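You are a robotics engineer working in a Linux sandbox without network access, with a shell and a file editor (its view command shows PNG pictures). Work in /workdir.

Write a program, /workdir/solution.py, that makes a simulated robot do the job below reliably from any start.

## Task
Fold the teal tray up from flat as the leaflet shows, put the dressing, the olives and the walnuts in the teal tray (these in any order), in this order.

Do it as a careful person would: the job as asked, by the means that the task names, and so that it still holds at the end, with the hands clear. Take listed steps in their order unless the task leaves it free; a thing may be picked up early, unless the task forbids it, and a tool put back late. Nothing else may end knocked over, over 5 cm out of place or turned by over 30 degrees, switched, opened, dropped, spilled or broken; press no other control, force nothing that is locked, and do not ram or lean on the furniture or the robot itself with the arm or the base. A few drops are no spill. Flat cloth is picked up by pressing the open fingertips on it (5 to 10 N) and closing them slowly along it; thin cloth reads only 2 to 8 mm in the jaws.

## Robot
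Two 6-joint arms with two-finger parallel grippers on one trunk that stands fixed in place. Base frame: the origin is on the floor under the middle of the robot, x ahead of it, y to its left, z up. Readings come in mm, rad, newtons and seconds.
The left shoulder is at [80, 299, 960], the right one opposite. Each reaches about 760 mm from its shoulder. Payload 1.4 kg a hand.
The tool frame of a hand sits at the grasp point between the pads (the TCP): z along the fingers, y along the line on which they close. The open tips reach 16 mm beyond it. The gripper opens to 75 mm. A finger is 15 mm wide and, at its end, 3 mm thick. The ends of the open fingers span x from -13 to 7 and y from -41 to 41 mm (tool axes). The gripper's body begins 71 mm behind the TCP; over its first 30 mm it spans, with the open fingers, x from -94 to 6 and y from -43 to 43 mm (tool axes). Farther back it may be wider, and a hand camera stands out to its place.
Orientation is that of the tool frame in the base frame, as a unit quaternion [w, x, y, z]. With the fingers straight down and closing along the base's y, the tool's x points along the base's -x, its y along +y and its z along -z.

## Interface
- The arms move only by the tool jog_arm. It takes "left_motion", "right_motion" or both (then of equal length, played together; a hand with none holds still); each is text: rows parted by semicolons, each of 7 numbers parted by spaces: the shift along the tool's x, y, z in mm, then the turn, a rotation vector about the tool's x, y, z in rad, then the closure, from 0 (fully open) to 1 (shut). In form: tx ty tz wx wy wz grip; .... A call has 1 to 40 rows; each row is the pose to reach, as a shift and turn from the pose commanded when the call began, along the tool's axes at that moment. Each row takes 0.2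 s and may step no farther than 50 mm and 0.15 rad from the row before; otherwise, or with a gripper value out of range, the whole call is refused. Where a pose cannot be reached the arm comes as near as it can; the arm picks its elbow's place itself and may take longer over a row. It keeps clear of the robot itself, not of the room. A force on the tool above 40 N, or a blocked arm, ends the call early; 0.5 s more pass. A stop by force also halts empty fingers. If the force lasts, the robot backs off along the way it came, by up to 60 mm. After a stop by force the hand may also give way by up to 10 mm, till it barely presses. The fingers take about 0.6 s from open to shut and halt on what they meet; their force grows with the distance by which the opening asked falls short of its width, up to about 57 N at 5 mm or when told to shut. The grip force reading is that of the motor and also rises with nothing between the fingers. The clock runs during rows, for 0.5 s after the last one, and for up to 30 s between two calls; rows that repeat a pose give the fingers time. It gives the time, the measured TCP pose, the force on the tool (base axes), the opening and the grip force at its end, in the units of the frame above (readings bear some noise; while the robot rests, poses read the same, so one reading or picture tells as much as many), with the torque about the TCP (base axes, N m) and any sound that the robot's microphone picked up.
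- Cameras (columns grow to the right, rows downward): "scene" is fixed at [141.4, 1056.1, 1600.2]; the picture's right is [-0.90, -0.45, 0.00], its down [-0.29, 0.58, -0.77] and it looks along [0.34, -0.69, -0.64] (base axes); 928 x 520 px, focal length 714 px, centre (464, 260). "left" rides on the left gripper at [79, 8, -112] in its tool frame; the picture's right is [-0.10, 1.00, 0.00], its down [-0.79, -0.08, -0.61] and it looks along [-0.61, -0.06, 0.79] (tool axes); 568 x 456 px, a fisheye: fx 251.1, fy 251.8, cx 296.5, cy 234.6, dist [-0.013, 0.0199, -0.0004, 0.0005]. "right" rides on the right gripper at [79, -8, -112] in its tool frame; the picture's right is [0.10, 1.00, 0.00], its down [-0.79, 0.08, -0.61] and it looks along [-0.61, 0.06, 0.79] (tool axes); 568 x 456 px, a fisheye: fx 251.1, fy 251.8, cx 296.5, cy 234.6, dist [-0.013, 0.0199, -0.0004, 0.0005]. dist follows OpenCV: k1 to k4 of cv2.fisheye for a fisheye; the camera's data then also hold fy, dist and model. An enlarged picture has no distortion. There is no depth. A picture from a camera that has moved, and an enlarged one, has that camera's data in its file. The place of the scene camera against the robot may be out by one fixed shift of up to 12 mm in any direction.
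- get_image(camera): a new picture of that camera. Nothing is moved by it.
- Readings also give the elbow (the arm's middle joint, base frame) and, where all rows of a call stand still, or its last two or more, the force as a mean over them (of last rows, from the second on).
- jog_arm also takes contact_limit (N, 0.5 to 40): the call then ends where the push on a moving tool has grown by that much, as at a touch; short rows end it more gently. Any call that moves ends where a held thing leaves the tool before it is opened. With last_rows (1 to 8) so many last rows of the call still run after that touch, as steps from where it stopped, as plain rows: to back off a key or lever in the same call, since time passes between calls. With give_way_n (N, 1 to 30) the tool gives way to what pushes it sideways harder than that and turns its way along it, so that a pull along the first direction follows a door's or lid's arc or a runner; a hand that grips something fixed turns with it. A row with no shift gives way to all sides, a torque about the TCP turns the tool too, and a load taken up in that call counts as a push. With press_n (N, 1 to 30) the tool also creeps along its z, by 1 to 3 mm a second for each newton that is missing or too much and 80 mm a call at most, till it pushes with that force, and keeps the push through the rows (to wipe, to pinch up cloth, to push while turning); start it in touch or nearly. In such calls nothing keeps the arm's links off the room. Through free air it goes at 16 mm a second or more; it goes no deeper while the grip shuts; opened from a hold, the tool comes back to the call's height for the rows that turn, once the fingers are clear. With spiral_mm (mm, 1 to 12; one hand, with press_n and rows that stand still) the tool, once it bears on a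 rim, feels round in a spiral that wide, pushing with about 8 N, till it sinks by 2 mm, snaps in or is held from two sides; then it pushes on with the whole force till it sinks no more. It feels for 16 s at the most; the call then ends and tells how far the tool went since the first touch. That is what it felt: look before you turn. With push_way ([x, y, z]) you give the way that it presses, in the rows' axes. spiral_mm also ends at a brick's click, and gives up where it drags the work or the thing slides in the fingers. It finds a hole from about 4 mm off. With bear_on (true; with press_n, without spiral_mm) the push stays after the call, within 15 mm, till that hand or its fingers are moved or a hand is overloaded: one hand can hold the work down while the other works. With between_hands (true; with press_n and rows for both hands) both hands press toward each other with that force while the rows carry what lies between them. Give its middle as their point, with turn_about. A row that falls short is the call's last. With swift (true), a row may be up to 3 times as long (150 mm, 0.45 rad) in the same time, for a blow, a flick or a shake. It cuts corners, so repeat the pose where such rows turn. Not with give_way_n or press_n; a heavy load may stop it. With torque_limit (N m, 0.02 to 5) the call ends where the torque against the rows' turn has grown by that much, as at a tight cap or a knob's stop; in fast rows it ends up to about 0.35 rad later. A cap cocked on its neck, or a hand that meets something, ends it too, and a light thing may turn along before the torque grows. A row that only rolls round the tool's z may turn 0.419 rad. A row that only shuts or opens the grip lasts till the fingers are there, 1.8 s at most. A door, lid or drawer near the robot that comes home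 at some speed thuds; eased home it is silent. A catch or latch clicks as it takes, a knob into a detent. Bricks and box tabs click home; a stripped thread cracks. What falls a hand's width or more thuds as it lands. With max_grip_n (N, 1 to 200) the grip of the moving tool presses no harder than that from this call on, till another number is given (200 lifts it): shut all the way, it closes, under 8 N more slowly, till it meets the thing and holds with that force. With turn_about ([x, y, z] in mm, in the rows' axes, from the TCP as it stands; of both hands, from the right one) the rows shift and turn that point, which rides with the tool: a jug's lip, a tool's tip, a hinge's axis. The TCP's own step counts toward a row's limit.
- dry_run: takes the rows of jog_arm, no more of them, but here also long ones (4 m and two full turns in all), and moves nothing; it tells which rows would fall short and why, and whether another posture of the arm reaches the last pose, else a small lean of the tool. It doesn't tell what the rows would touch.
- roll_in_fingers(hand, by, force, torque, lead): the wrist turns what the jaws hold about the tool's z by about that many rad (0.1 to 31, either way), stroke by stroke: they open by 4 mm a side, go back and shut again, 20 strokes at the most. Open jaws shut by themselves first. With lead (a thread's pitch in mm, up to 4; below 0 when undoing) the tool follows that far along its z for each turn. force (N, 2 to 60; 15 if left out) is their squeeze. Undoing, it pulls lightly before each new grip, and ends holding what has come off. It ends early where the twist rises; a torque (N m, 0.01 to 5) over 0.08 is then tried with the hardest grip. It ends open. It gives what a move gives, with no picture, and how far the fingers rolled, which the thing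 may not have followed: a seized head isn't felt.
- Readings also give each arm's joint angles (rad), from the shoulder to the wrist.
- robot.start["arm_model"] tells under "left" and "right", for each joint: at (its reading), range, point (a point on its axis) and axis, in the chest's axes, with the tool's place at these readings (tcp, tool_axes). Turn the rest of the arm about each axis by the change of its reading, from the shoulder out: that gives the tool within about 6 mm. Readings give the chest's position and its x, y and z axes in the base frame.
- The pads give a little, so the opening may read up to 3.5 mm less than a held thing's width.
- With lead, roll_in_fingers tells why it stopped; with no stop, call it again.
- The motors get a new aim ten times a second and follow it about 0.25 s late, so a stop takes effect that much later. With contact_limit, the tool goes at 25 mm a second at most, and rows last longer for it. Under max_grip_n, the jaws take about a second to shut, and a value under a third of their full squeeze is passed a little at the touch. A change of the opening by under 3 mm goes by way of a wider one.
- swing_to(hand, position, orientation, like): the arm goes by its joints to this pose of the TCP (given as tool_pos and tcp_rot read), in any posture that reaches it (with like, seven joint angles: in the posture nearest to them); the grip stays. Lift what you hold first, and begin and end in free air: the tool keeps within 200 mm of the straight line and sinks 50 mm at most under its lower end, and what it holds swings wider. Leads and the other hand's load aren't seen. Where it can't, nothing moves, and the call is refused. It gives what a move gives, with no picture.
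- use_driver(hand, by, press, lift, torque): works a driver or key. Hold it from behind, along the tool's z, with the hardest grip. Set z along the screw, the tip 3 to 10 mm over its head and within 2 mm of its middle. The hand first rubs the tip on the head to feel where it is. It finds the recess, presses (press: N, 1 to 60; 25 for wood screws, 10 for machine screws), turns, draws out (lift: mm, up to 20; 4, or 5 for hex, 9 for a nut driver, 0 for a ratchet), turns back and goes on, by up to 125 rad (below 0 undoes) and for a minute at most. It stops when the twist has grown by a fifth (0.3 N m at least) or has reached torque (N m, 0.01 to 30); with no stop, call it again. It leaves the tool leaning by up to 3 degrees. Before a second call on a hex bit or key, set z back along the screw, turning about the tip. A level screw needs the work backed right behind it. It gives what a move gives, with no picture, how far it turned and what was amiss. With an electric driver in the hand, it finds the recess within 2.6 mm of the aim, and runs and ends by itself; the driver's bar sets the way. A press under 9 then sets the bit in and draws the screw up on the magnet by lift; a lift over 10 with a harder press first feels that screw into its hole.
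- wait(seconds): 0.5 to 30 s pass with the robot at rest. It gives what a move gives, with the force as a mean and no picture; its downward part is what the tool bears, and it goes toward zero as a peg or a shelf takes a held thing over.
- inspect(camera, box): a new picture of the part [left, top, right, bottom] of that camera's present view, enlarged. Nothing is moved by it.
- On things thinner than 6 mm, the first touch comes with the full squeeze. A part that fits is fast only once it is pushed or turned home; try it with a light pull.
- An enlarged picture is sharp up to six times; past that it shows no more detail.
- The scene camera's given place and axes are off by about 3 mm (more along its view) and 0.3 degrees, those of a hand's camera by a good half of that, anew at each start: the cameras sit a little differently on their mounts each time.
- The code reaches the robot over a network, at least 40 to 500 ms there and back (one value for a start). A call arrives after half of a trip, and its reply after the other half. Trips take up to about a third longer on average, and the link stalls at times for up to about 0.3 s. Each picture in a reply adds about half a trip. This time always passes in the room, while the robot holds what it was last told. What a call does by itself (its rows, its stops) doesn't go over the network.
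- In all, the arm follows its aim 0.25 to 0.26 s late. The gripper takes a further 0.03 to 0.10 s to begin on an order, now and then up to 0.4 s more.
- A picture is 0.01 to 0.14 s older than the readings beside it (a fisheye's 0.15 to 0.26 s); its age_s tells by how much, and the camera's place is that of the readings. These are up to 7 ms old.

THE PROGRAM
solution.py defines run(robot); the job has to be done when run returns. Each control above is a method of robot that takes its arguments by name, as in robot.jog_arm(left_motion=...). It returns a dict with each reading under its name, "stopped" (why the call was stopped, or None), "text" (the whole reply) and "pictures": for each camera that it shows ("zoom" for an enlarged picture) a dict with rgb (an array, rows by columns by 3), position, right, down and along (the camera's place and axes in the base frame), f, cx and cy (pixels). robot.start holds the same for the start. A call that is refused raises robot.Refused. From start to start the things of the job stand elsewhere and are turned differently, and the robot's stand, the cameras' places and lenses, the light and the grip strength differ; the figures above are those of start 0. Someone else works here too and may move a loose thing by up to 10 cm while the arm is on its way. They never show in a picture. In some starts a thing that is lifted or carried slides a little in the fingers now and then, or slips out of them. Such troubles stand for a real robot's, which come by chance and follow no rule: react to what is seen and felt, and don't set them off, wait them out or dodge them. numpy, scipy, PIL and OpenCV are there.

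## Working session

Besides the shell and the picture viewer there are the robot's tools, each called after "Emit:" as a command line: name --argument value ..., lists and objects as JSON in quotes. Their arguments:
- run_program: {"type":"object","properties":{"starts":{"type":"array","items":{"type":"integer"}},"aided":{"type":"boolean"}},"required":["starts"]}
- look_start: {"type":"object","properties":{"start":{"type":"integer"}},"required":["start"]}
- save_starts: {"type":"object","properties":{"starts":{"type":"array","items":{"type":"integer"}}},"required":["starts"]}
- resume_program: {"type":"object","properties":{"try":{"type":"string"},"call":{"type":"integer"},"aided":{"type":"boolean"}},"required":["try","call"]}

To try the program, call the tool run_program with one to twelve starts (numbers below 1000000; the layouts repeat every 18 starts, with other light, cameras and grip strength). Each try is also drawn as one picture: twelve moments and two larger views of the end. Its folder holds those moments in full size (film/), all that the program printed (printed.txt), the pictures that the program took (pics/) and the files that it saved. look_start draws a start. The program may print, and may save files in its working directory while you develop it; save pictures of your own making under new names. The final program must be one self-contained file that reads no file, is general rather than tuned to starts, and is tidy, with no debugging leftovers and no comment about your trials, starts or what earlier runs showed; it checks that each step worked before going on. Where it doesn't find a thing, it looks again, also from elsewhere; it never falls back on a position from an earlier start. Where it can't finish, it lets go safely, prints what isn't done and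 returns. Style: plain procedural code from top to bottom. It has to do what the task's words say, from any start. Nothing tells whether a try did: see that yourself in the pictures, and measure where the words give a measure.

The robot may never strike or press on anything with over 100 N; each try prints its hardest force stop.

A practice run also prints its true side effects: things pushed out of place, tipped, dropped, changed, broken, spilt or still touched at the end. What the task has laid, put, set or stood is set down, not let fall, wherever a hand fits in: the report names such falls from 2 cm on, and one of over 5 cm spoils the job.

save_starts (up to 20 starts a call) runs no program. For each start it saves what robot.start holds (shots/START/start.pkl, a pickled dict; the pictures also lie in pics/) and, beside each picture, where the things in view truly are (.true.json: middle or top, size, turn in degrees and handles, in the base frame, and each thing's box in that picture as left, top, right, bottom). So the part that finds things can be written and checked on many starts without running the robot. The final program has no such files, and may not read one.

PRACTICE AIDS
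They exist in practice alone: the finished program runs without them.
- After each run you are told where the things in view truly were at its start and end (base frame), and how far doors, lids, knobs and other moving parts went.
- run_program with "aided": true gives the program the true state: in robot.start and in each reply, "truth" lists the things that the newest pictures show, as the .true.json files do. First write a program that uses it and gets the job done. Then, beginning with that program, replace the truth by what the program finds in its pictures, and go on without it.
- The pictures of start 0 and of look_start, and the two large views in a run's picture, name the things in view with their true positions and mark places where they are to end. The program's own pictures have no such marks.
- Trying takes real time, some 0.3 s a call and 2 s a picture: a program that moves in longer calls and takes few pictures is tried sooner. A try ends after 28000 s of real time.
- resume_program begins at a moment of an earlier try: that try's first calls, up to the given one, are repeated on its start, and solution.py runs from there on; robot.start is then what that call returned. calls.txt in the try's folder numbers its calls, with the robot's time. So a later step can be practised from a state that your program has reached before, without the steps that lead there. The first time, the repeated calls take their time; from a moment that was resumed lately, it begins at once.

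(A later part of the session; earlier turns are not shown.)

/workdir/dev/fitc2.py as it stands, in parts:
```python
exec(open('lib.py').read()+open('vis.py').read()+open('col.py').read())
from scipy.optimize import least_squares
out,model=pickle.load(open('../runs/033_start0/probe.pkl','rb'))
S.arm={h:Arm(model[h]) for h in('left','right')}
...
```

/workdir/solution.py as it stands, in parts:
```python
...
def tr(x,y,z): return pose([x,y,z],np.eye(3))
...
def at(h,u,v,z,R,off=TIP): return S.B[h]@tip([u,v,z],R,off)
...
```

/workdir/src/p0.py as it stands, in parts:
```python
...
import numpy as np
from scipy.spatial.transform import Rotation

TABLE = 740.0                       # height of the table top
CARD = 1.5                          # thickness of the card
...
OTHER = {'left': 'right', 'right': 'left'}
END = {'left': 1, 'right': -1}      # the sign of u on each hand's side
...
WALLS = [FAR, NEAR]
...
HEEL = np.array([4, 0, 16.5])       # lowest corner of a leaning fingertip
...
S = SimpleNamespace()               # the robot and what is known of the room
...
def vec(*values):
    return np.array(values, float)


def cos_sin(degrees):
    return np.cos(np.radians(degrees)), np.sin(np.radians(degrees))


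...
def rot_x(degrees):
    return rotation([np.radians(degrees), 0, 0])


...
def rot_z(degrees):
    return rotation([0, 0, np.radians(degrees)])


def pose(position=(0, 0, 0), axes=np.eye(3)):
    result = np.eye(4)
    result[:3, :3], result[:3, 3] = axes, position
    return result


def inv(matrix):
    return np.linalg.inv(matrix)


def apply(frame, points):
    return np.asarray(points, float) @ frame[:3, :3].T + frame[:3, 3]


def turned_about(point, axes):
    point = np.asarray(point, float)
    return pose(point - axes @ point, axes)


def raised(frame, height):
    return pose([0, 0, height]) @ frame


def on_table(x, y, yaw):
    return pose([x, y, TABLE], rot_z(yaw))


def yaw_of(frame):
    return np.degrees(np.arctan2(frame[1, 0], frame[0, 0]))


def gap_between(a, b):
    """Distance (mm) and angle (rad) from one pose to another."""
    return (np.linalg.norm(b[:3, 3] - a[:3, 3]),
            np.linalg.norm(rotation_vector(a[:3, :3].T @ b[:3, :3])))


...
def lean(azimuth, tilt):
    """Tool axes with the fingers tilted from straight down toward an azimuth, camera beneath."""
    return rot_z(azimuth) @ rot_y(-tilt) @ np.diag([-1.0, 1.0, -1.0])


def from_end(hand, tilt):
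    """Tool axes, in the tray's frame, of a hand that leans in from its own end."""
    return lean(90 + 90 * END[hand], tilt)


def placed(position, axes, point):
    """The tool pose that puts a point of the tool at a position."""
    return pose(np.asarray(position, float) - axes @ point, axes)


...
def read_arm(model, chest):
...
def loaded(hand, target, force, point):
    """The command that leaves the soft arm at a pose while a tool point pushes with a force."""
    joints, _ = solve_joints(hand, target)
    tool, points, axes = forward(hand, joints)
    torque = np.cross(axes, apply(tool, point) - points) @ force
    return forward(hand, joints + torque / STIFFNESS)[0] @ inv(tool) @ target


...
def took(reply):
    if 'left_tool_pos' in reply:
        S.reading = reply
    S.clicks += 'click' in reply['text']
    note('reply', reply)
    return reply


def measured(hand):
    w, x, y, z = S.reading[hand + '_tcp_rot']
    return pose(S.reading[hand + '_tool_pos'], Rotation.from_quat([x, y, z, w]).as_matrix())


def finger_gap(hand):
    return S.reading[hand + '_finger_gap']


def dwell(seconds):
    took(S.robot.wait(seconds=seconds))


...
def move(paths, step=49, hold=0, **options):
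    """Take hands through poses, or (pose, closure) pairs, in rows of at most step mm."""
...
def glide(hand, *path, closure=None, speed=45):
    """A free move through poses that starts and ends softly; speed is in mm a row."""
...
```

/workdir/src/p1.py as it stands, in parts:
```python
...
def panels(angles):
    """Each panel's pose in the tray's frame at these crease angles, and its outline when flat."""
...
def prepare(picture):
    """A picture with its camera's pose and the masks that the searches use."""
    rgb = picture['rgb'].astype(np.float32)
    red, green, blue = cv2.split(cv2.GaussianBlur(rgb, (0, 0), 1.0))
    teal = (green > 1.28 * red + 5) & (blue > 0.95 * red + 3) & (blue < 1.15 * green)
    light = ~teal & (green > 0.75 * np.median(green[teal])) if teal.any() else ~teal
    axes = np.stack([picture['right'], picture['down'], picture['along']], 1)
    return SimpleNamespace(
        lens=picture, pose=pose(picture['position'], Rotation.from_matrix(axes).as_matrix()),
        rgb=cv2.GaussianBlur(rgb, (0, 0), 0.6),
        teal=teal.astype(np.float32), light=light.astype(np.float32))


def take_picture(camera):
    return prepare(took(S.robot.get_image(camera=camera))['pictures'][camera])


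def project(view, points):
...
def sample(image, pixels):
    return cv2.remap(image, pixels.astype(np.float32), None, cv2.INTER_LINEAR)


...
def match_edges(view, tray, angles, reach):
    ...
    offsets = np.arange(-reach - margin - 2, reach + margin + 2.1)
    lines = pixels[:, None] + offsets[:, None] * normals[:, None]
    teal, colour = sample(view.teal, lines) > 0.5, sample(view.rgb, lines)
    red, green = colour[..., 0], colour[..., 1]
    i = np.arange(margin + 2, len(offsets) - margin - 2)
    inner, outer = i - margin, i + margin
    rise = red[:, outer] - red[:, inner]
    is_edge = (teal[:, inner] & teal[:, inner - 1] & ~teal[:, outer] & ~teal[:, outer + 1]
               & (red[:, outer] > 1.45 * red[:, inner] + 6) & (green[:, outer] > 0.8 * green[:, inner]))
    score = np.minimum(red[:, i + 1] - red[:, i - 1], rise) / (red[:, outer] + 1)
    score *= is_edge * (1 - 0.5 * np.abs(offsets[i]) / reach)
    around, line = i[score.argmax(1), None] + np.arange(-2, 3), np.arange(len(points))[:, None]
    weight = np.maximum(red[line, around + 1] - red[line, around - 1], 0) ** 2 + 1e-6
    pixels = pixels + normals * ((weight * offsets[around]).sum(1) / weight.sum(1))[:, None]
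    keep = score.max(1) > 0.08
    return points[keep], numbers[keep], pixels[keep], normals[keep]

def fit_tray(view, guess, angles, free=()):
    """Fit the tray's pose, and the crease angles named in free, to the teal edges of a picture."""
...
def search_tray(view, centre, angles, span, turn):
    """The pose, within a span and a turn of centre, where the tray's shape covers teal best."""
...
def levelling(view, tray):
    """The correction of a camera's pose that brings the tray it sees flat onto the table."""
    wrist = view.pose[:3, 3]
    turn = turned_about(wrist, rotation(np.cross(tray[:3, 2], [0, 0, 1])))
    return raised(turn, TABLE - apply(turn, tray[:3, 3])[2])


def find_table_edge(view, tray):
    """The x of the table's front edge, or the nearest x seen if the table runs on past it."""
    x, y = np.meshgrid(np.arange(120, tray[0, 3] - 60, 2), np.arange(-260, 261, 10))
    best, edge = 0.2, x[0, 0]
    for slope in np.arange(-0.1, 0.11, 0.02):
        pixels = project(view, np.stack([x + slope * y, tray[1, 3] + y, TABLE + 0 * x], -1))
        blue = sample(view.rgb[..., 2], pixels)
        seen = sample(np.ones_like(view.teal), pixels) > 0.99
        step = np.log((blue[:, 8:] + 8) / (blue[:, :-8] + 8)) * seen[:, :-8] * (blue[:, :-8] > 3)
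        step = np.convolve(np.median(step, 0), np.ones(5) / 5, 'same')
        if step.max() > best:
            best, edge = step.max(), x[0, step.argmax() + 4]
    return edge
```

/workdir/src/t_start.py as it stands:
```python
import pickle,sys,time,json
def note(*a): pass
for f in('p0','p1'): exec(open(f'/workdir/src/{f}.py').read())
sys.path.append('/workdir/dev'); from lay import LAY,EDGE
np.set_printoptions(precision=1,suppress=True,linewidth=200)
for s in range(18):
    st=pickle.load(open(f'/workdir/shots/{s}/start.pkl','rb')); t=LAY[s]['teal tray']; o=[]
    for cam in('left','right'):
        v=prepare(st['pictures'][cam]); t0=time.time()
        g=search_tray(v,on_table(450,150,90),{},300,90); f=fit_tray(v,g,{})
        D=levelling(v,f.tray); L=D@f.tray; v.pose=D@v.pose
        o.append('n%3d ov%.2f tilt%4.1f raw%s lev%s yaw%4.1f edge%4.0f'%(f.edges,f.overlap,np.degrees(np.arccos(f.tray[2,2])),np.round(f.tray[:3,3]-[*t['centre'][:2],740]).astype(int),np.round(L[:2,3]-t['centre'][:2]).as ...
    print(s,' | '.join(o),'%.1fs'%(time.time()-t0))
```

View /tmp/a.png

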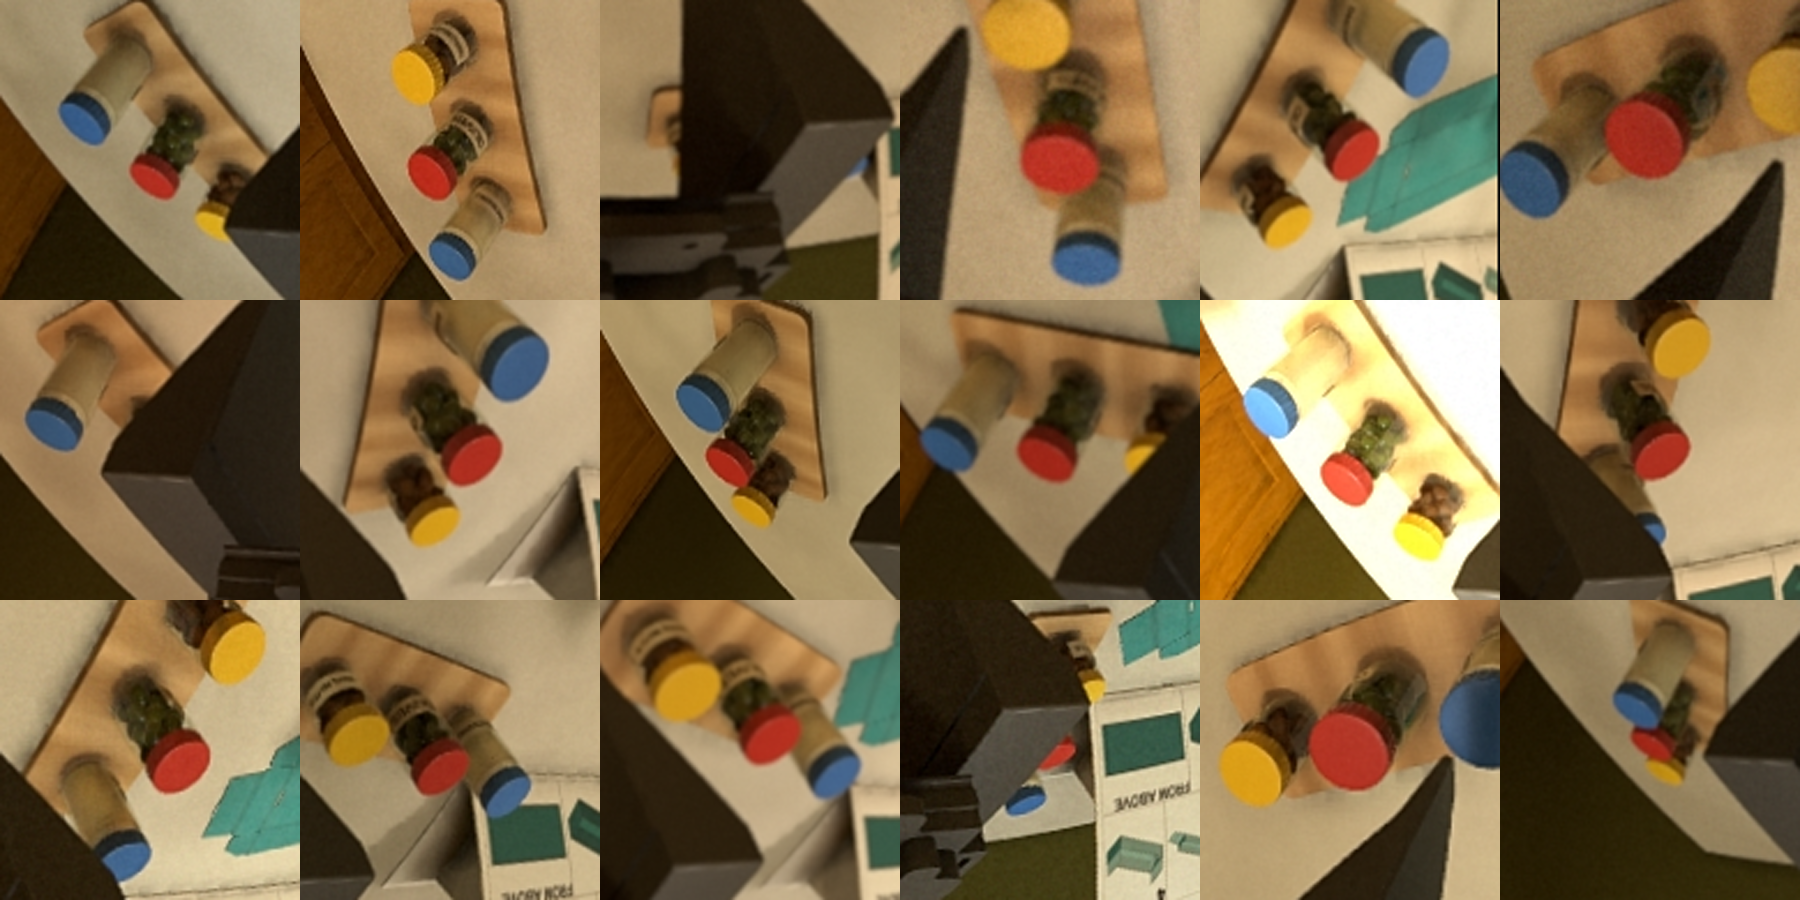

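```bash
cd /workdir/src && python3 - <<'E'
s=open('p1.py').read()
s=s.replace("teal = (green > 1.28 * red + 5) & (blue > 0.95 * red + 3) & (blue < 1.15 * green)","teal = (green > np.minimum(1.28 * red + 5, red + 40)) & (blue > 0.95 * red + 3) & (blue < 1.08 * green)")
s=s.replace("""               & (red[:, outer] > 1.45 * red[:, inner] + 6) & (green[:, outer] > 0.8 * green[:, inner]))""","""               & (rise > np.minimum(0.45 * red[:, inner] + 6, 55))
               & (green[:, outer] > 0.8 * green[:, inner]))""")
s=s.replace("""    best, edge = 0.2, x[0, 0]
    for slope""","""    best, edge = 0.2, None
    for slope""").replace("""        step = np.log((blue[:, 8:] + 8) / (blue[:, :-8] + 8)) * seen[:, :-8] * (blue[:, :-8] > 3)
""","""        step = np.log((blue[:, 8:] + 8) / (blue[:, :-8] + 8)) * seen[:, :-8]
""").replace("seen = sample(np.ones_like(view.teal), pixels) > 0.99","seen = (sample(np.ones_like(view.teal), pixels) > 0.99) & (blue > 3)").replace("""    return edge
""","""    return x[0, seen.mean(0).round().argmax()] if edge is None else edge
""")
s+='''def at(hand, position, axes, point=HEEL):
    """The tool pose that puts a tool point at a position in the tray's frame."""
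    return S.tray[hand] @ placed(position, axes, point)


def pushing(hand, position, axes, force, point=HEEL):
    return loaded(hand, at(hand, position, axes, point), S.tray[hand][:3, :3] @ force, point)


def tip_in_tray(hand, point=HEEL):
    return apply(inv(S.tray[hand]) @ measured(hand), point)


def well_seen(fit):
    return fit.edges >= 40 and fit.overlap > 0.8


def look(hand, free=(), span=0):
    """Renew a hand's estimate of the tray and of the free crease angles; True if it saw them."""
    S.command[hand] = measured(hand)
    view = take_picture(hand)
    fit = fit_tray(view, S.tray[hand], S.angles, free)
    if span and not well_seen(fit):
        fit = fit_tray(view, search_tray(view, S.tray[hand], S.angles, span, 40), S.angles, free)
    note('look', hand, view, free, fit)
    if well_seen(fit):
        S.tray[hand], S.angles = fit.tray, fit.angles
    return well_seen(fit)


def arrive(hand, position, axes, point=HEEL, within=4, free=(), closure=None, span=0):
    """Bring a tool point to a position in the tray's frame, correcting by eye."""
    for _ in range(4):
        glide(hand, at(hand, position, axes, point), closure=closure)
        seen = look(hand, free, span)
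        if np.linalg.norm(tip_in_tray(hand, point) - position) < within:
            break
    return seen


# ---------------------------------------------------------- seeing the jars

def lid_mask(view, name):
    red, green, blue = cv2.split(view.rgb)
    if name == 'dressing':
        mask = (blue > 1.08 * green) & (blue > 1.4 * red + 8)
    elif name == 'olives':
        mask = (red > 2.1 * green + 10) & (blue > 0.45 * green)
    else:
        mask = ((blue < 0.38 * green) & (green > 0.56 * red) & (red > 0.98 * green)
                & (red > 0.6 * np.percentile(green, 90)))
    return cv2.morphologyEx(mask.astype(np.uint8), cv2.MORPH_OPEN, np.ones((3, 3), np.uint8))


def sight_line(view, pixel):
    x, y = (pixel - [view.lens['cx'], view.lens['cy']]) / view.lens['f']
    radius = np.hypot(x, y) + 1e-9
    z = radius / np.tan(radius) if view.lens.get('model') == 'fisheye' else 1
    return view.pose[:3, :3] @ [x, y, z]


def fit_lid(view, blob, height):
    """The middle of a level lid, near a height, whose outline fits a blob; and the misfit in mm."""
    ways = np.stack(cos_sin(np.arange(0, 360, 15)), 1)
    rim = np.c_[JAR_RADIUS * np.stack(cos_sin(np.arange(0, 360, 6)), 1), np.zeros(60)]
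    extent = (blob @ ways.T).max(0) + 0.5
    eye, line = view.pose[:3, 3], sight_line(view, blob.mean(0))
    start = eye + line * (height - 4 - eye[2]) / min(line[2], -0.05)
    scale = np.linalg.norm(start - eye) / view.lens['f']

    def misses(centre):
        top, skirt = ((project(view, centre + rim - [0, 0, drop]) @ ways.T).max(0) for drop in (0, LID))
        beyond = extent - np.clip(extent, top, np.maximum(top, skirt))
        return np.r_[beyond, (centre[2] - height) / 8]

    result = least_squares(misses, start, loss='soft_l1', f_scale=0.7)
    return result.x, np.sqrt(np.mean(result.fun[:-1] ** 2)) * scale


def find_lid(view, name, foot=TABLE + BOARD):
    """Where the middle of a jar's lid is, or None if the picture does not show it whole."""
    height, best = foot + JARS[name], (2.0, None)
    for contour in cv2.findContours(lid_mask(view, name), cv2.RETR_EXTERNAL, cv2.CHAIN_APPROX_NONE)[0]:
        if cv2.contourArea(contour) > max(50, 0.8 * cv2.contourArea(cv2.convexHull(contour))):
            centre, misfit = fit_lid(view, contour[:, 0], height)
            note('lid', name, centre, misfit)
            if misfit < best[0] and abs(centre[2] - height) < 30 and S.edge < centre[0] < 900:
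                best = misfit, centre
    return best[1]


'''
open('p1.py','w').write(s)
s=open('p0.py').read()
s=s.replace("from scipy.spatial","from scipy.optimize import least_squares\nfrom scipy.spatial").replace("HANDS = ","""JARS = {'dressing': 88, 'olives': 76, 'walnuts': 62}        # their heights
JAR_RADIUS, LID, BOARD = 24, 14, 12                         # a lid's depth, the board's thickness
HANDS = """)
open('p0.py','w').write(s)
E
cat > p2.py <<'E'
# ------------------------------------------------------------------ survey

def require(condition, failure):
    if not condition:
        raise RuntimeError(failure)


def find_blank():
    """Find the flat blank and the table's edge through the left hand's camera."""
    for place in (None, (300, 150, 1040), (330, 320, 1040), (330, 0, 1040)):
        if place:
            glide('left', pose(place, lean(0, 10)), closure=0)
        view = take_picture('left')
        fit = fit_tray(view, search_tray(view, on_table(450, 150, 90), {}, 300, 90), {})
        if well_seen(fit):
            correction = levelling(view, fit.tray)
            view.pose, tray = correction @ view.pose, correction @ fit.tray
            S.tray = {hand: on_table(*tray[:2, 3], yaw_of(tray) % 180) for hand in HANDS}
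            S.edge = find_table_edge(view, tray)
            return
    raise RuntimeError('the blank was not found')


def survey_jars(names, foot=TABLE + BOARD):
    """Look for jars from one place after another; gives the lids' middles by name."""
    found = {}
    for y, azimuth, tilt in ((-200, 5, 22), (-230, 5, 42), (-350, 0, 15), (-100, 25, 25), (None,) * 3):
        if y is not None:
            glide('right', pose([330, y, 1060], lean(azimuth, tilt)), closure=0)
        view = take_picture('scene' if y is None else 'right')
        fit = fit_tray(view, search_tray(view, S.tray['left'], S.angles, 45, 10), S.angles)
        if well_seen(fit) and y is not None:
            view.pose = levelling(view, fit.tray) @ view.pose
        for name in names:
            lid = None if name in found else find_lid(view, name, foot)
            if lid is not None:
                found[name] = lid
        note('survey', view, found)
        if len(found) == len(names):
            break
    return found


def clear_of_jars(x, jars):
    """The y at which the blank, and the right hand at work on it, keep clear of the jars."""
    beside = [lid[1] + 275 - max(0, abs(lid[0] - x) - 90) for lid in jars.values()]
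    return min(max([140, *beside]), 200)


def rest_pose(hand):
    """Over the hand's own end of the tray, from where its camera sees all the panels."""
    return at(hand, [END[hand] * 70, 0, 85], from_end(hand, 36))


def watch(hand, free=()):
    """Go to the rest pose and find the tray again, wherever it has got to."""
    for height in (0, 70, 150):
        goal = raised(rest_pose(hand), height)
        start = S.command[hand]
        far = gap_between(start, goal)[0] > 160
        over = max(start[2, 3], goal[2, 3] + 70 * far)
        glide(hand, raised(start, over - start[2, 3]), raised(goal, over - goal[2, 3]), goal, closure=1)
        before = S.tray[hand]
        if look(hand, free, span=150):
            if gap_between(before, S.tray[hand])[0] > 30:
                S.tray[OTHER[hand]] = S.tray[hand]
            return
    raise RuntimeError('the tray was lost from sight')


# --------------------------------------------------------- sliding the blank

def drag(spots, shift, turn, force=14):
    """Press fingertips on the flat blank, each at its u, and slide it by a shift and a turn."""
    paths, count = {}, int(max(np.linalg.norm(shift) / 11, abs(turn) / 3)) + 3
    for hand, u in spots.items():
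        axes = rot_z(90 - yaw_of(S.tray[hand])) @ from_end(hand, 35)
        for height in (70, 22):
            if not arrive(hand, [u, 0, height], axes, within=12, closure=1, span=150):
                return
        touch, arm = at(hand, [u, 0, CARD], axes), vec(*cos_sin(yaw_of(S.tray[hand])), 0) * u
        travel = [shift * part + rot_z(turn * part) @ arm - arm
                  for part in np.sin(np.linspace(0, np.pi / 2, count)) ** 2]
        ways = np.gradient(travel, axis=0)
        drags = 0.35 * force * ways / (np.linalg.norm(ways, axis=1, keepdims=True) + 0.5)
        end = pose(travel[-1]) @ touch
        paths[hand] = [raised(touch, 8), touch, loaded(hand, touch, vec(0, 0, -force), HEEL)]
        paths[hand] += [loaded(hand, pose(way) @ touch, pull - [0, 0, force], HEEL)
                        for way, pull in zip(travel, drags)]
        paths[hand] += [paths[hand][-1], end, raised(end, 15), raised(end, 50)]
    move(paths)
    for hand, tray in S.tray.items():
        S.tray[hand] = pose(shift) @ turned_about(tray[:3, 3], rot_z(turn)) @ tray


def slide_blank(goal):
    """Bring the flat blank to where both hands can work on it."""
    for _ in range(7):
        watch('left')
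        tray = S.tray['left']
        shift, turn = (goal - tray)[:3, 3] * [1, 1, 0], yaw_of(goal) - yaw_of(tray)
        note('slide', shift, turn)
        if np.linalg.norm(shift) < 13 and abs(turn) < 6:
            return
        room = vec(max(0, S.edge + 35 - 125 * tray[0, 0] - goal[0, 3]), 0, 0)
        if abs(turn) < 6:
            drag({'left': 0}, shift, 0)
        elif np.linalg.norm(shift + room) > 40:
            drag({'left': 0}, shift + room, 0)
        else:
            S.tray['right'] = tray
            glide('left', at('left', [125, 0, 85], rot_z(90 - yaw_of(tray)) @ from_end('left', 35)))
            glide('right', placed(tray[:3, 3] + [0, 0, 170], lean(90, 35), HEEL), closure=1)
            drag({'left': 125, 'right': 0}, shift, turn)
            glide('right', raised(S.command['right'], 60), raised(rest_pose('right'), 50))
    raise RuntimeError('the blank could not be slid into reach')


# ---------------------------------------------------------- the long walls

def press_down(hand, spot, axes, force, outward):
    """The rows that bring a fingertip down on the card and make it bear on it."""
    return [at(hand, [*spot, CARD], axes)] + [
        pushing(hand, [*spot, CARD], axes, vec(0, outward, -force) * part) for part in (0.3, 0.65, 1)]


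def lift_off(hand, spot, axes, height):
    move({hand: [at(hand, [*spot, z], axes) for z in (CARD, 8, height)]}, step=20)


def crease_wall(wall):
    """One hand holds a long wall flat; the other swings the rest of the blank up from its far rim."""
    side = -wall[1]
    lifter, holder = ('right', 'left') if side > 0 else ('left', 'right')
    tilt, u, spot = (14, -70, (0, -64)) if side > 0 else (20, 80, (-18, 64))
    axes, holding = from_end(lifter, tilt), from_end(holder, 36)
    point = HEEL + [0, -2.2 * side * np.sign(axes[1, 1]), 0]

    glide(lifter, at(lifter, [u, side * 105, 55], axes, point), closure=1)
    arrive(holder, [*spot, 45], holding, within=30, free=WALLS, closure=1, span=150)
    held = max(0, S.angles[wall] - 2)
    arrive(holder, [*spot, 8 + held / 2], holding, within=3, free=WALLS)
    look(lifter, WALLS)
    rim = 92 * vec(*cos_sin(held)) + 42 * vec(*cos_sin(max(0, S.angles['wall', side]) + held))
    radius, slope = np.linalg.norm(rim), np.degrees(np.arctan2(rim[1], rim[0]))
    flat = rim[1] < 14
    low = 0 if flat else rim[1] - 12
    v = rim[0] - 46 + (rim[1] - low) * 0.2
    arrive(lifter, [u, side * (v + 3 if held < 1 else 94), low + 5], axes, point, within=1.5, free=WALLS)

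    def at_rim(out, z, inward, down):
        return pushing(lifter, [u, side * (v + out), low + z], axes, vec(0, -side * inward, -down * flat), point)

    def swung(angle, inward):
        c, s = cos_sin(angle + slope)
        return pushing(lifter, [u, side * (radius * c - 46), radius * s - rim[1] + low + sunk], axes,
                       vec(0, -side * inward, 0), point)

    move({holder: press_down(holder, spot, holding, 30, 5 * side),
          lifter: [S.command[lifter], at_rim(3, 3, 0, 0), at_rim(2, 0, 0, 0), at_rim(2, 0, 0, 10)]})
    sunk = np.clip(tip_in_tray(lifter, point)[2], -4, 3) if flat else 0
    share = 1 if rim[1] < 6 else 0.65
    nudges = [(5, 7), (9, 7), (13, 7), (13, 7), (9, 10), (5, 14), (5, 14), (9, 11)]
    move({lifter: [at_rim(0, sunk, inward * share, down * share) for inward, down in nudges]})
    note('tip', 'push', lifter, point)
    arc = [angle for angle in (0.7, 2, 4, 6.5, 9, 12, 15, *range(18, 62, 4)) if angle + slope < 62]
    move({lifter: [at_rim(0, sunk, 9 * share, down) for down in (6, 2)] + [swung(a, 9 * share) for a in arc]})
    dwell(4)
    note('tip', 'top', lifter, point)
    move({lifter: [swung(52 - slope, 4), swung(42 - slope, 0), at(lifter, [u, side * 105, 55], axes, point)]})
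    lift_off(holder, spot, holding, 50)
    glide(holder, rest_pose(holder))
    S.angles[wall] = max(S.angles[wall], 20)
    glide(lifter, raised(S.command[lifter], 25), rest_pose(lifter))
    watch('left', WALLS)


def raise_wall(wall):
    """One hand holds the floor down; the other pushes a creased wall up and well past upright."""
    side = wall[1]
    pusher, holder = ('right', 'left') if side > 0 else ('left', 'right')
    ramp, u, spot = 20 * (side > 0), -55 * side, (20 * side, -16 * side)
    axes, holding = rot_x(-ramp) @ from_end(pusher, 40), from_end(holder, 39)
    point = HEEL + [0, -2.2 * side * np.sign(axes[1, 1]), 0]

    def push(v, z, inward, down=0):
        return pushing(pusher, [u, side * v, z], axes, vec(0, -side * inward, -down), point)

    def contact(angle):
        c, s = cos_sin(max(angle, 5))
        z = np.clip(42 * s - 14, 3, 26)
        return 46 + 42 * c + (42 * s - z) * max(np.tan(np.radians(12 - ramp)), -c / s) + s, z

    def rise(angle, share=1):
        return push(*contact(angle), share * min(9, (2.4 + angle / 55) / cos_sin(max(angle, 5))[1] + 2))

    def reached():
        return side * tip_in_tray(pusher, point)[1]

    glide(pusher, at(pusher, [u - 20 * side, side * 105, 65], axes, point), closure=1)
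    arrive(holder, [*spot, 60], holding, within=5, free=WALLS, closure=1, span=150)
    move({holder: [at(holder, [*spot, z], holding) for z in (50, 30, 12, 5)]
          + press_down(holder, spot, holding, 30, 4 * side)})
    note('tip', 'press', holder, HEEL)
    look(pusher, WALLS)
    start = S.angles[wall]
    v, z = contact(start)
    arrive(pusher, [u, side * (v + 6), z], axes, point, within=3, free=WALLS)
    angles = np.r_[start, np.arange(start + 3, 55, 4), np.arange(max(58, start + 6), 88, 6)]
    move({pusher: [rise(start, 0.3), rise(start, 0.7)] + [rise(angle) for angle in angles]})
    note('tip', '80', pusher, point)
    if reached() < 68:
        move({pusher: [push(44, 26, 6), push(40, 25, 6, 1), push(36, 24, 6, 1), push(32, 23, 6, 2),
                       push(28, 22, 5.5, 3), push(24, 21, 4.5, 3)]}, hold=1)
        v = 24
        for _ in range(3):
            if reached() < 25:
                break
            v -= min(reached() - 20, 10)
            move({pusher: [push(v, 21, 4.5, 3)]}, step=4, hold=1)
        move({pusher: [push(v, min(21, 0.47 * (46 - reached()) - 1.5), 4.5, 6)]}, step=2, hold=1)
        dwell(7)
        note('tip', 'top', pusher, point)
        move({pusher: [push(28, 21, 3, 2), push(38, 22, 2), push(50, 24, 0)]}, step=25)
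        S.angles[wall] = 82
    move({pusher: [at(pusher, [u, side * 75, 32], axes, point),
                   at(pusher, [u - 10 * side, side * 75, 65], axes, point)]}, step=25)
    lift_off(holder, spot, holding, 65)
    glide(holder, rest_pose(holder))
    glide(pusher, rest_pose(pusher))
    watch('left', WALLS)


def repeat_until(name, angle, step, *arguments):
    """Do a step until the crease it works on is seen to rest at the angle or more."""
    for _ in range(4):
        if S.angles[name] >= angle:
            return
        step(*arguments)
        note('step', step.__name__, name)
    require(S.angles[name] >= angle, 'the %s did not stay bent' % name[0])


def fold_long_walls():
    watch('right')
    for wall in WALLS:
        repeat_until(wall, 16, crease_wall, wall)
    for wall in WALLS:
        repeat_until(wall, 78, raise_wall, wall)


E
cat > dbg.py <<'E'
import pickle
np.set_printoptions(precision=0,suppress=True,linewidth=200)
D=SimpleNamespace(truth=None,known={},looks=[],calls=0,last=None,flip=1,raw={})
def thing(n):
    for t in D.truth or ():
        if t['name']==n: return t
def tang():
    t=thing('teal tray')
    if not t or not hasattr(S,'tray'): return D.known
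    B=S.tray['left']; y=min((t['yaw'],t['yaw']+180),key=lambda y:-np.cos(np.radians(y))*B[0,0]-np.sin(np.radians(y))*B[1,0])
    B=on_table(*t['centre'][:2],y); D.B=B
    for x in D.truth:
        if 'now' in x:
            p=apply(inv(B),x['pivot']); n=x['name']; u,v=int(np.sign(p[0])),int(np.sign(p[1]))
            D.raw[n]=x['now']
            D.known[('ear',u,v) if 'ear' in n else ('outer',u) if 'outer' in n else ('top',u) if 'top' in n else ('inner',u) if 'inner' in n else ('wall',v)]=x['now']
    return D.known
def astr(a,short=False):
    g=lambda *k:'%.0f'%a[k] if k in a else '?'
    s='W %s %s'%(g('wall',-1),g('wall',1))
    return s if short else s+''.join(' |%s %s o%s t%s i%s'%(g('ear',e,-1),g('ear',e,1),g('outer',e),g('top',e),g('inner',e)) for e in(1,-1))
def tstr():
    a=tang(); t=thing('teal tray')
    return ('(%d %d y%d t%d) '%(*t['centre'][:2],t['yaw']%180,t['tilt']) if t else '')+astr(a,all(abs(v)<8 for k,v in a.items() if k[0]!='wall'))
def log(*a):
    with open('log.txt','a') as f: print('%d %.0fs'%(D.calls,S.reading['time_s']),*a,file=f)
def save():
    pickle.dump(D.looks,open('looks.pkl','wb'))
def note(kind,*a):
    if kind=='reply':
        r=a[0]; D.calls+=1
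        if r.get('truth'): D.truth=r['truth']
        extra=[l for l in r['text'].split('\n') if not l.startswith(('left','right','chest','time_s','stops so far','scene','picture'))]
        if extra and 'left_tool_pos' in r and not r.get('pictures'): log('  !',extra)
        if not r.get('pictures'):
            with open('state.pkl','ab') as f: pickle.dump((D.calls,{k:v for k,v in vars(S).items() if k not in('robot','reading')}),f)
    elif kind=='look':
        h,view,free,fit=a; tr=dict(tang())
        D.looks.append(dict(call=D.calls,hand=h,lens={k:v for k,v in view.lens.items() if k!='rgb'},png=cv2.imencode('.png',view.lens['rgb'])[1],prior=S.tray[h],angles=dict(S.angles),free=list(free),true=tr,tool=measured(h),fit=vars(fit),B=getattr(D,'B',None)))
        log('   look',h[0],fit.edges,'%.2f'%fit.overlap,'' if well_seen(fit) else 'BAD','d%.0f'%gap_between(S.tray[h],fit.tray)[0],apply(inv(fit.tray)@measured(h),HEEL),' '.join('%s%s=%.0f/%.0f'%(k[0][0],''.join('+-'[x<0] for x in k[1:]),fit.angles.get(k,0),tr.get(k,-99)) for k in free))
    elif kind=='tip':
        tag,h,p=a; I=inv(S.tray[h])
        if VERBOSE: took(S.robot.get_image(camera=h))
        log('  ',tag,h[0],tip_in_tray(h,p),'c',apply(I@S.command[h],p),'F',I[:3,:3]@S.reading[h+'_wrist_force'],'g',finger_gap(h),tstr() if VERBOSE else '')
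    elif kind=='lid': log('     lid',a[0],a[1],'%.1f'%a[2])
    elif kind=='survey':
        log('survey',{n:(p-[*thing(n)['centre'][:2],thing(n)['foot_top_z'][1]] if thing(n) else p) for n,p in a[1].items()})
    elif kind=='step': log('STEP',*a,'est',astr(S.angles),'TRUE',tstr())
    else: log(kind,*a,tstr())
VERBOSE=False
_run=run
def run(robot):
    D.truth=robot.start.get('truth')
    try: _run(robot)
    finally: save()
E
cat > p9.py <<'E'
def begin(robot):
    S.robot, S.reading, S.clicks = robot, robot.start, 0
    chest = np.array(robot.start['chest position'])
    S.arm = {hand: read_arm(robot.start['arm_model'][hand], chest) for hand in HANDS}
    S.command = {hand: measured(hand) for hand in HANDS}
    S.closure = dict.fromkeys(HANDS, 0.0)
    S.angles = dict.fromkeys(WALLS, 0.0)


def run(robot):
    begin(robot)
    try:
        find_blank()
        jars = survey_jars(JARS)
        x = max(S.edge + 107, 345)
        y = clear_of_jars(x, jars)
        note('goal', S.edge, x, y)
        slide_blank(on_table(x, y, 95))
        fold_long_walls()
    except RuntimeError as failure:
        print('Not done:', failure)
E
cat > mk.sh <<'E'
#!/bin/sh
cd /workdir/src; cat "$@" > /workdir/solution.py; python3 -m py_compile /workdir/solution.py; python3 -m pyflakes /workdir/solution.py 2>/dev/null
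E
chmod +x mk.sh; ./mk.sh p0.py p1.py p2.py p9.py dbg.py; python3 t_start.py | cut -c1-75; head -5 ../runs/056_start2/calls.txt | cut -c1-200
```

```text
0 n157 ov0.95 tilt 0.7 raw[1 3 1] lev[1 7] yaw 2.0 edge   1 | n216 ov0.87 t
1 n220 ov0.94 tilt 2.2 raw[  0 -10   4] lev[2 4] yaw 0.6 edge   2 | n225 ov
2 n209 ov0.95 tilt 2.4 raw[-7 -8 -2] lev[5 2] yaw-0.1 edge   6 | n228 ov0.8
3 n182 ov0.95 tilt 2.2 raw[-7 -6 -6] lev[ 6 -5] yaw-1.8 edge   7 | n163 ov0
4 n217 ov0.96 tilt 3.8 raw[-14   4  -5] lev[ 6 -3] yaw-6.1 edge   6 | n118 
5 n242 ov0.96 tilt 3.9 raw[-15   1   1] lev[9 2] yaw 1.1 edge  49 | n214 ov
6 n184 ov0.93 tilt 2.7 raw[  3 -15   6] lev[-4 -2] yaw-0.7 edge  -3 | n221 
7 n237 ov0.96 tilt 0.8 raw[ 1 -1 -2] lev[-4  0] yaw-4.0 edge  35 | n 77 ov0
8 n204 ov0.95 tilt 1.3 raw[ 8 -9  2] lev[ 1 -7] yaw-1.8 edge   1 | n239 ov0
9 n206 ov0.94 tilt 4.4 raw[-15   3  -2] lev[9 7] yaw 0.9 edge   9 | n220 ov
10 n212 ov0.98 tilt 0.6 raw[ 5 -4  3] lev[ 3 -1] yaw 1.2 edge   4 | n228 ov
11 n196 ov0.93 tilt 2.6 raw[12 -8  4] lev[-4 -3] yaw 0.1 edge  -4 | n173 ov
12 n208 ov0.96 tilt 1.8 raw[-5  9 -2] lev[3 2] yaw 1.5 edge   3 | n176 ov0.
13 n213 ov0.95 tilt 4.2 raw[ 11 -17   7] lev[-11  -2] yaw 1.1 edge -10 | n1
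14 n217 ov0.95 tilt 1.8 raw[ 0  4 -2] lev[ 7 -3] yaw-1.7 edge   8 | n172 ov
15 n176 ov0.94 tilt 0.4 raw[ 2  7 -1] lev[4 5] yaw 0.2 edge   4 | n202 ov0.
16 n195 ov0.93 tilt 3.8 raw[-13   9 -10] lev[9 8] yaw 0.8 edge   9 | n189 o
17 n205 ov0.94 tilt 1.9 raw[-6  7 -7] lev[3 1] yaw-0.7 edge   3 | n228 ov0.
1 3.1 s jog_arm
2 5.3 s jog_arm
3 5.4 s get_image
4 8.6 s jog_arm
5 11.2 s jog_arm
```

```bash
cd /workdir/src && python3 - <<'E'
s=open('dbg.py').read()
a=s.index("        if not r.get('pictures'):\n            with open('state"); b=s.index("    elif kind=='look'")
s=s[:a]+s[b:]
s=s.replace("""    elif kind=='step': log('STEP',*a,'est',astr(S.angles),'TRUE',tstr())
    else: log(kind,*a,tstr())
""","""    elif kind=='step': log('STEP',*a,'est',astr(S.angles),'TRUE',tstr())
    else: log(kind,*a,tstr())
    if kind in('step','slide','mark'):
        with open('state_%d.pkl'%D.calls,'wb') as f: pickle.dump({k:v for k,v in vars(S).items() if k not in('robot','reading')},f)
""")
open('dbg.py','w').write(s)
E
./mk.sh p0.py p1.py p2.py p9.py dbg.py
```

```text
(no output)
```

Emit:
run_program --starts '[0,17,5]' --aided true

```text
start 0: the program ran to its end; ended at 140 s after 174 calls; force stops 0; side effects: none; picture: runs/057_start0/film.png
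truly, at the start (base frame, mm): teal tray middle [541.0, 275.0, 741.0], turned -98.0 degrees; dressing middle [450.0, -109.0, 796.0], turned 48.0 degrees; teal tray inside top [545.0, 275.0, 742.0], turned -98.0 degrees; olives middle [528.0, -95.0, 790.0], turned 56.0 degrees; walnuts middle [607.0, -81.0, 783.0], turned 64.0 degrees; teal tray front wall middle [475.0, 285.0, 741.0], turned to -0.0 degrees (shut 90.0, open 0.0); teal tray right front ear middle [460.0, 163.0, 741.0], turned to 0.0 degrees (shut 90.0, open 0.0); teal tray left front ear middle [494.0, 406.0, 741.0], turned to 0.0 degrees (shut 90.0, open 0.0); teal tray right outer wall middle [524.0, 150.0, 741.0], turned to 0.0 degrees (shut 90.0, open 0.0); teal tray right wall top middle [521.0, 127.0, 741.0], turned to -0.0 degrees (shut 90.0, open 0.0); teal tray right inner wall middle [518.0, 104.0, 741.0], turned to -0.0 degrees (shut 90.0, open 0.0); teal tray left outer wall middle [559.0, 401.0, 741.0], turned to 0.0 degrees (shut 90.0, open 0.0); teal tray left wall top middle [562.0, 424.0, 741.0], turned to -0.0 degrees (shut 90.0, open 0.0); teal tray back wall middle [608.0, 266.0, 741.0], turned to -0.0 degrees (shut 90.0, open 0.0); teal tray left inner wall middle [565.0, 447.0, 741.0], turned to -0.0 degrees (shut 90.0, open 0.0); teal tray right back ear middle [589.0, 145.0, 741.0], turned to 0.0 degrees (shut 90.0, open 0.0)
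truly, at the end (base frame, mm): teal tray middle [491.0, 211.0, 741.0], turned -99.0 degrees; teal tray inside top [495.0, 210.0, 742.0], turned -99.0 degrees; walnuts middle [607.0, -81.0, 783.0], turned 64.0 degrees; teal tray left outer wall middle [510.0, 337.0, 741.0], turned to 0.1 degrees (shut 90.0, open 0.0); teal tray left wall top middle [514.0, 360.0, 741.0], turned to 0.0 degrees (shut 90.0, open 0.0); teal tray left inner wall middle [517.0, 382.0, 741.0], turned to -0.0 degrees (shut 90.0, open 0.0); teal tray left front ear middle [445.0, 342.0, 741.0], turned to 0.2 degrees (shut 90.0, open 0.0); teal tray left back ear middle [574.0, 323.0, 741.0], turned to 0.0 degrees (shut 90.0, open 0.0); teal tray front wall middle [425.0, 221.0, 741.0], turned to 0.3 degrees (shut 90.0, open 0.0); teal tray right outer wall middle [473.0, 85.0, 741.0], turned to 0.2 degrees (shut 90.0, open 0.0); teal tray right front ear middle [409.0, 100.0, 741.0], turned to 0.0 degrees (shut 90.0, open 0.0); teal tray right wall top middle [469.0, 62.0, 741.0], turned to -0.0 degrees (shut 90.0, open 0.0); teal tray back wall middle [558.0, 201.0, 741.0], turned to 0.1 degrees (shut 90.0, open 0.0); teal tray right back ear middle [538.0, 80.0, 741.0], turned to 0.2 degrees (shut 90.0, open 0.0); teal tray right inner wall middle [466.0, 40.0, 741.0], turned to -0.0 degrees (shut 90.0, open 0.0); prep board middle [528.0, -95.0, 746.0], turned 100.0 degrees
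truly, parts that move: teal tray front wall turns from 90 (shut) to 0 (open) degrees: -0 at the start, -0 to 0.3 on the way, 0.3 at the end; teal tray right front ear turns from 90 (shut) to 0 (open) degrees: 0 at the start, 0 to 0 on the way, 0 at the end; teal tray left front ear turns from 90 (shut) to 0 (open) degrees: 0 at the start, 0 to 0.2 on the way, 0.2 at the end; teal tray right outer wall turns from 90 (shut) to 0 (open) degrees: 0 at the start, 0 to 0.2 on the way, 0.2 at the end; teal tray right wall top turns from 90 (shut) to 0 (open) degrees: -0 at the start, -0 to -0 on the way, -0 at the end; teal tray right inner wall turns from 90 (shut) to 0 (open) degrees: -0 at the start, -0 to -0 on the way, -0 at the end; teal tray left outer wall turns from 90 (shut) to 0 (open) degrees: 0 at the start, 0 to 0.1 on the way, 0.1 at the end; teal tray left wall top turns from 90 (shut) to 0 (open) degrees: -0 at the start, -0 to -0 on the way, 0 at the end
Not done: the blank could not be slid into reach

start 17: the program ran to its end; ended at 162 s after 109 calls; force stops 0; side effects: none; picture: runs/057_start17/film.png
truly, at the start (base frame, mm): teal tray middle [442.0, 24.0, 741.0], turned -36.0 degrees; dressing middle [527.0, -262.0, 796.0], turned 8.0 degrees; teal tray inside top [444.0, 27.0, 742.0], turned -36.0 degrees; olives middle [597.0, -301.0, 790.0], turned 16.0 degrees; walnuts middle [666.0, -341.0, 783.0], turned 24.0 degrees; teal tray left wall top middle [320.0, 112.0, 741.0], turned to -0.0 degrees (shut 90.0, open 0.0); teal tray left outer wall middle [339.0, 98.0, 741.0], turned to 0.0 degrees (shut 90.0, open 0.0); teal tray left inner wall middle [302.0, 125.0, 741.0], turned to -0.0 degrees (shut 90.0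, open 0.0); teal tray left front ear middle [304.0, 42.0, 741.0], turned to 0.0 degrees (shut 90.0, open 0.0); teal tray left back ear middle [381.0, 148.0, 741.0], turned to 0.0 degrees (shut 90.0, open 0.0); teal tray front wall middle [403.0, -31.0, 741.0], turned to -0.0 degrees (shut 90.0, open 0.0); teal tray back wall middle [481.0, 78.0, 741.0], turned to -0.0 degrees (shut 90.0, open 0.0); teal tray right outer wall middle [545.0, -50.0, 741.0], turned to 0.0 degrees (shut 90.0, open 0.0); teal tray right front ear middle [503.0, -101.0, 741.0], turned to 0.0 degrees (shut 90.0, open 0.0); teal tray right back ear middle [580.0, 5.0, 741.0], turned to 0.0 degrees (shut 90.0, open 0.0); teal tray right wall top middle [564.0, -64.0, 741.0], turned to -0.0 degrees (shut 90.0, open 0.0)
truly, at the end (base frame, mm): teal tray middle [392.0, 140.0, 741.0], turned -66.0 degrees; dressing middle [527.0, -262.0, 796.0], turned 8.0 degrees; teal tray inside top [396.0, 141.0, 742.0], turned -66.0 degrees; olives middle [597.0, -301.0, 790.0], turned 16.0 degrees; walnuts middle [666.0, -341.0, 783.0], turned 24.0 degrees; teal tray left outer wall middle [341.0, 256.0, 741.0], turned to -0.0 degrees (shut 90.0, open 0.0); teal tray left wall top middle [332.0, 277.0, 741.0], turned to 1.3 degrees (shut 90.0, open 0.0); teal tray left inner wall middle [323.0, 298.0, 742.0], turned to -0.0 degrees (shut 90.0, open 0.0); teal tray left back ear middle [403.0, 278.0, 741.0], turned to 0.3 degrees (shut 90.0, open 0.0); teal tray left front ear middle [283.0, 226.0, 741.0], turned to 0.3 degrees (shut 90.0, open 0.0); teal tray front wall middle [331.0, 113.0, 741.0], turned to 0.4 degrees (shut 90.0, open 0.0); teal tray back wall middle [454.0, 166.0, 741.0], turned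 to 0.5 degrees (shut 90.0, open 0.0); teal tray right front ear middle [382.0, 1.0, 741.0], turned to 0.4 degrees (shut 90.0, open 0.0); teal tray right outer wall middle [443.0, 23.0, 741.0], turned to 0.2 degrees (shut 90.0, open 0.0); teal tray right wall top middle [452.0, 2.0, 741.0], turned to -0.0 degrees (shut 90.0, open 0.0); teal tray right inner wall middle [462.0, -19.0, 741.0], turned to -0.0 degrees (shut 90.0, open 0.0)
truly, parts that move: teal tray left wall top turns from 90 (shut) to 0 (open) degrees: -0 at the start, -0 to 1.3 on the way, 1.3 at the end; teal tray left outer wall turns from 90 (shut) to 0 (open) degrees: 0 at the start, 0 to 0.6 on the way, -0 at the end; teal tray left inner wall turns from 90 (shut) to 0 (open) degrees: -0 at the start, -0 to -0 on the way, -0 at the end; teal tray left front ear turns from 90 (shut) to 0 (open) degrees: 0 at the start, 0 to 0.3 on the way, 0.3 at the end; teal tray left back ear turns from 90 (shut) to 0 (open) degrees: 0 at the start, 0 to 0.4 on the way, 0.3 at the end; teal tray front wall turns from 90 (shut) to 0 (open) degrees: -0 at the start, -0 to 0.4 on the way, 0.4 at the end; teal tray back wall turns from 90 (shut) to 0 (open) degrees: -0 at the start, -0 to 0.5 on the way, 0.5 at the end; teal tray right outer wall turns from 90 (shut) to 0 (open) degrees: 0 at the start, 0 to 0.2 on the way, 0.2 at the end
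Not done: the blank could not be slid into reach

start 5: the program ran to its end; ended at 128 s after 84 calls; force stops 2, the hardest at 40 N; side effects: none; picture: runs/057_start5/film.png
truly, at the start (base frame, mm): teal tray middle [330.0, 266.0, 741.0], turned 109.0 degrees; dressing middle [367.0, -253.0, 796.0], turned 149.0 degrees; teal tray inside top [326.0, 264.0, 742.0], turned 109.0 degrees; olives middle [338.0, -179.0, 790.0], turned 157.0 degrees; walnuts middle [309.0, -104.0, 783.0], turned 165.0 degrees; teal tray back wall middle [267.0, 243.0, 741.0], turned to -0.0 degrees (shut 90.0, open 0.0); prep board middle [338.0, -179.0, 746.0], turned -159.0 degrees; teal tray front wall middle [393.0, 288.0, 741.0], turned to -0.0 degrees (shut 90.0, open 0.0); teal tray left outer wall middle [372.0, 146.0, 741.0], turned to 0.0 degrees (shut 90.0, open 0.0); teal tray left back ear middle [309.0, 128.0, 741.0], turned to 0.0 degrees (shut 90.0, open 0.0); teal tray left wall top middle [380.0, 124.0, 741.0], turned to -0.0 degrees (shut 90.0, open 0.0); teal tray left front ear middle [432.0, 172.0, 741.0], turned to 0.0 degrees (shut 90.0, open 0.0); teal tray left inner wall middle [388.0, 102.0, 741.0], turned to -0.0 degrees (shut 90.0, open 0.0); teal tray right outer wall middle [288.0, 385.0, 741.0], turned to 0.0 degrees (shut 90.0, open 0.0); teal tray right back ear middle [228.0, 359.0, 741.0], turned to 0.0 degrees (shut 90.0, open 0.0); teal tray right front ear middle [351.0, 403.0, 741.0], turned to 0.0 degrees (shut 90.0, open 0.0)
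truly, at the end (base frame, mm): teal tray middle [359.0, 195.0, 741.0], turned 106.0 degrees; teal tray inside top [355.0, 194.0, 742.0], turned 106.0 degrees; walnuts middle [309.0, -104.0, 783.0], turned 165.0 degrees; teal tray right outer wall middle [324.0, 317.0, 741.0], turned to 0.0 degrees (shut 90.0, open 0.0); teal tray right wall top middle [317.0, 340.0, 741.0], turned to 1.1 degrees (shut 90.0, open 0.0); teal tray right inner wall middle [311.0, 362.0, 742.0], turned to -0.0 degrees (shut 90.0, open 0.0); teal tray right front ear middle [388.0, 331.0, 741.0], turned to 0.3 degrees (shut 90.0, open 0.0); teal tray right back ear middle [262.0, 295.0, 741.0], turned to 0.5 degrees (shut 90.0, open 0.0); teal tray front wall middle [423.0, 214.0, 741.0], turned to 0.5 degrees (shut 90.0, open 0.0); teal tray left outer wall middle [394.0, 73.0, 741.0], turned to 0.2 degrees (shut 90.0, open 0.0); teal tray left back ear middle [330.0, 60.0, 741.0], turned to 0.4 degrees (shut 90.0, open 0.0); teal tray back wall middle [294.0, 177.0, 741.0], turned to 0.3 degrees (shut 90.0, open 0.0); teal tray left wall top middle [400.0, 51.0, 741.0], turned to -0.0 degrees (shut 90.0, open 0.0); teal tray left inner wall middle [407.0, 29.0, 741.0], turned to -0.0 degrees (shut 90.0, open 0.0); teal tray left front ear middle [456.0, 96.0, 741.0], turned to 0.0 degrees (shut 90.0, open 0.0); tray leaflet middle [619.0, 221.0, 873.0], turned -99.0 degrees
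truly, parts that move: teal tray back wall turns from 90 (shut) to 0 (open) degrees: -0 at the start, -0 to 0.3 on the way, 0.3 at the end; teal tray front wall turns from 90 (shut) to 0 (open) degrees: -0 at the start, -0 to 0.5 on the way, 0.5 at the end; teal tray left outer wall turns from 90 (shut) to 0 (open) degrees: 0 at the start, 0 to 0.2 on the way, 0.2 at the end; teal tray left back ear turns from 90 (shut) to 0 (open) degrees: 0 at the start, 0 to 0.4 on the way, 0.4 at the end; teal tray left wall top turns from 90 (shut) to 0 (open) degrees: -0 at the start, -0 to -0 on the way, -0 at the end; teal tray left front ear turns from 90 (shut) to 0 (open) degrees: 0 at the start, 0 to 0 on the way, 0 at the end; teal tray left inner wall turns from 90 (shut) to 0 (open) degrees: -0 at the start, -0 to -0 on the way, -0 at the end; teal tray right outer wall turns from 90 (shut) to 0 (open) degrees: 0 at the start, 0 to 0.1 on the way, 0 at the end
Not done: the blank could not be slid into reach
```

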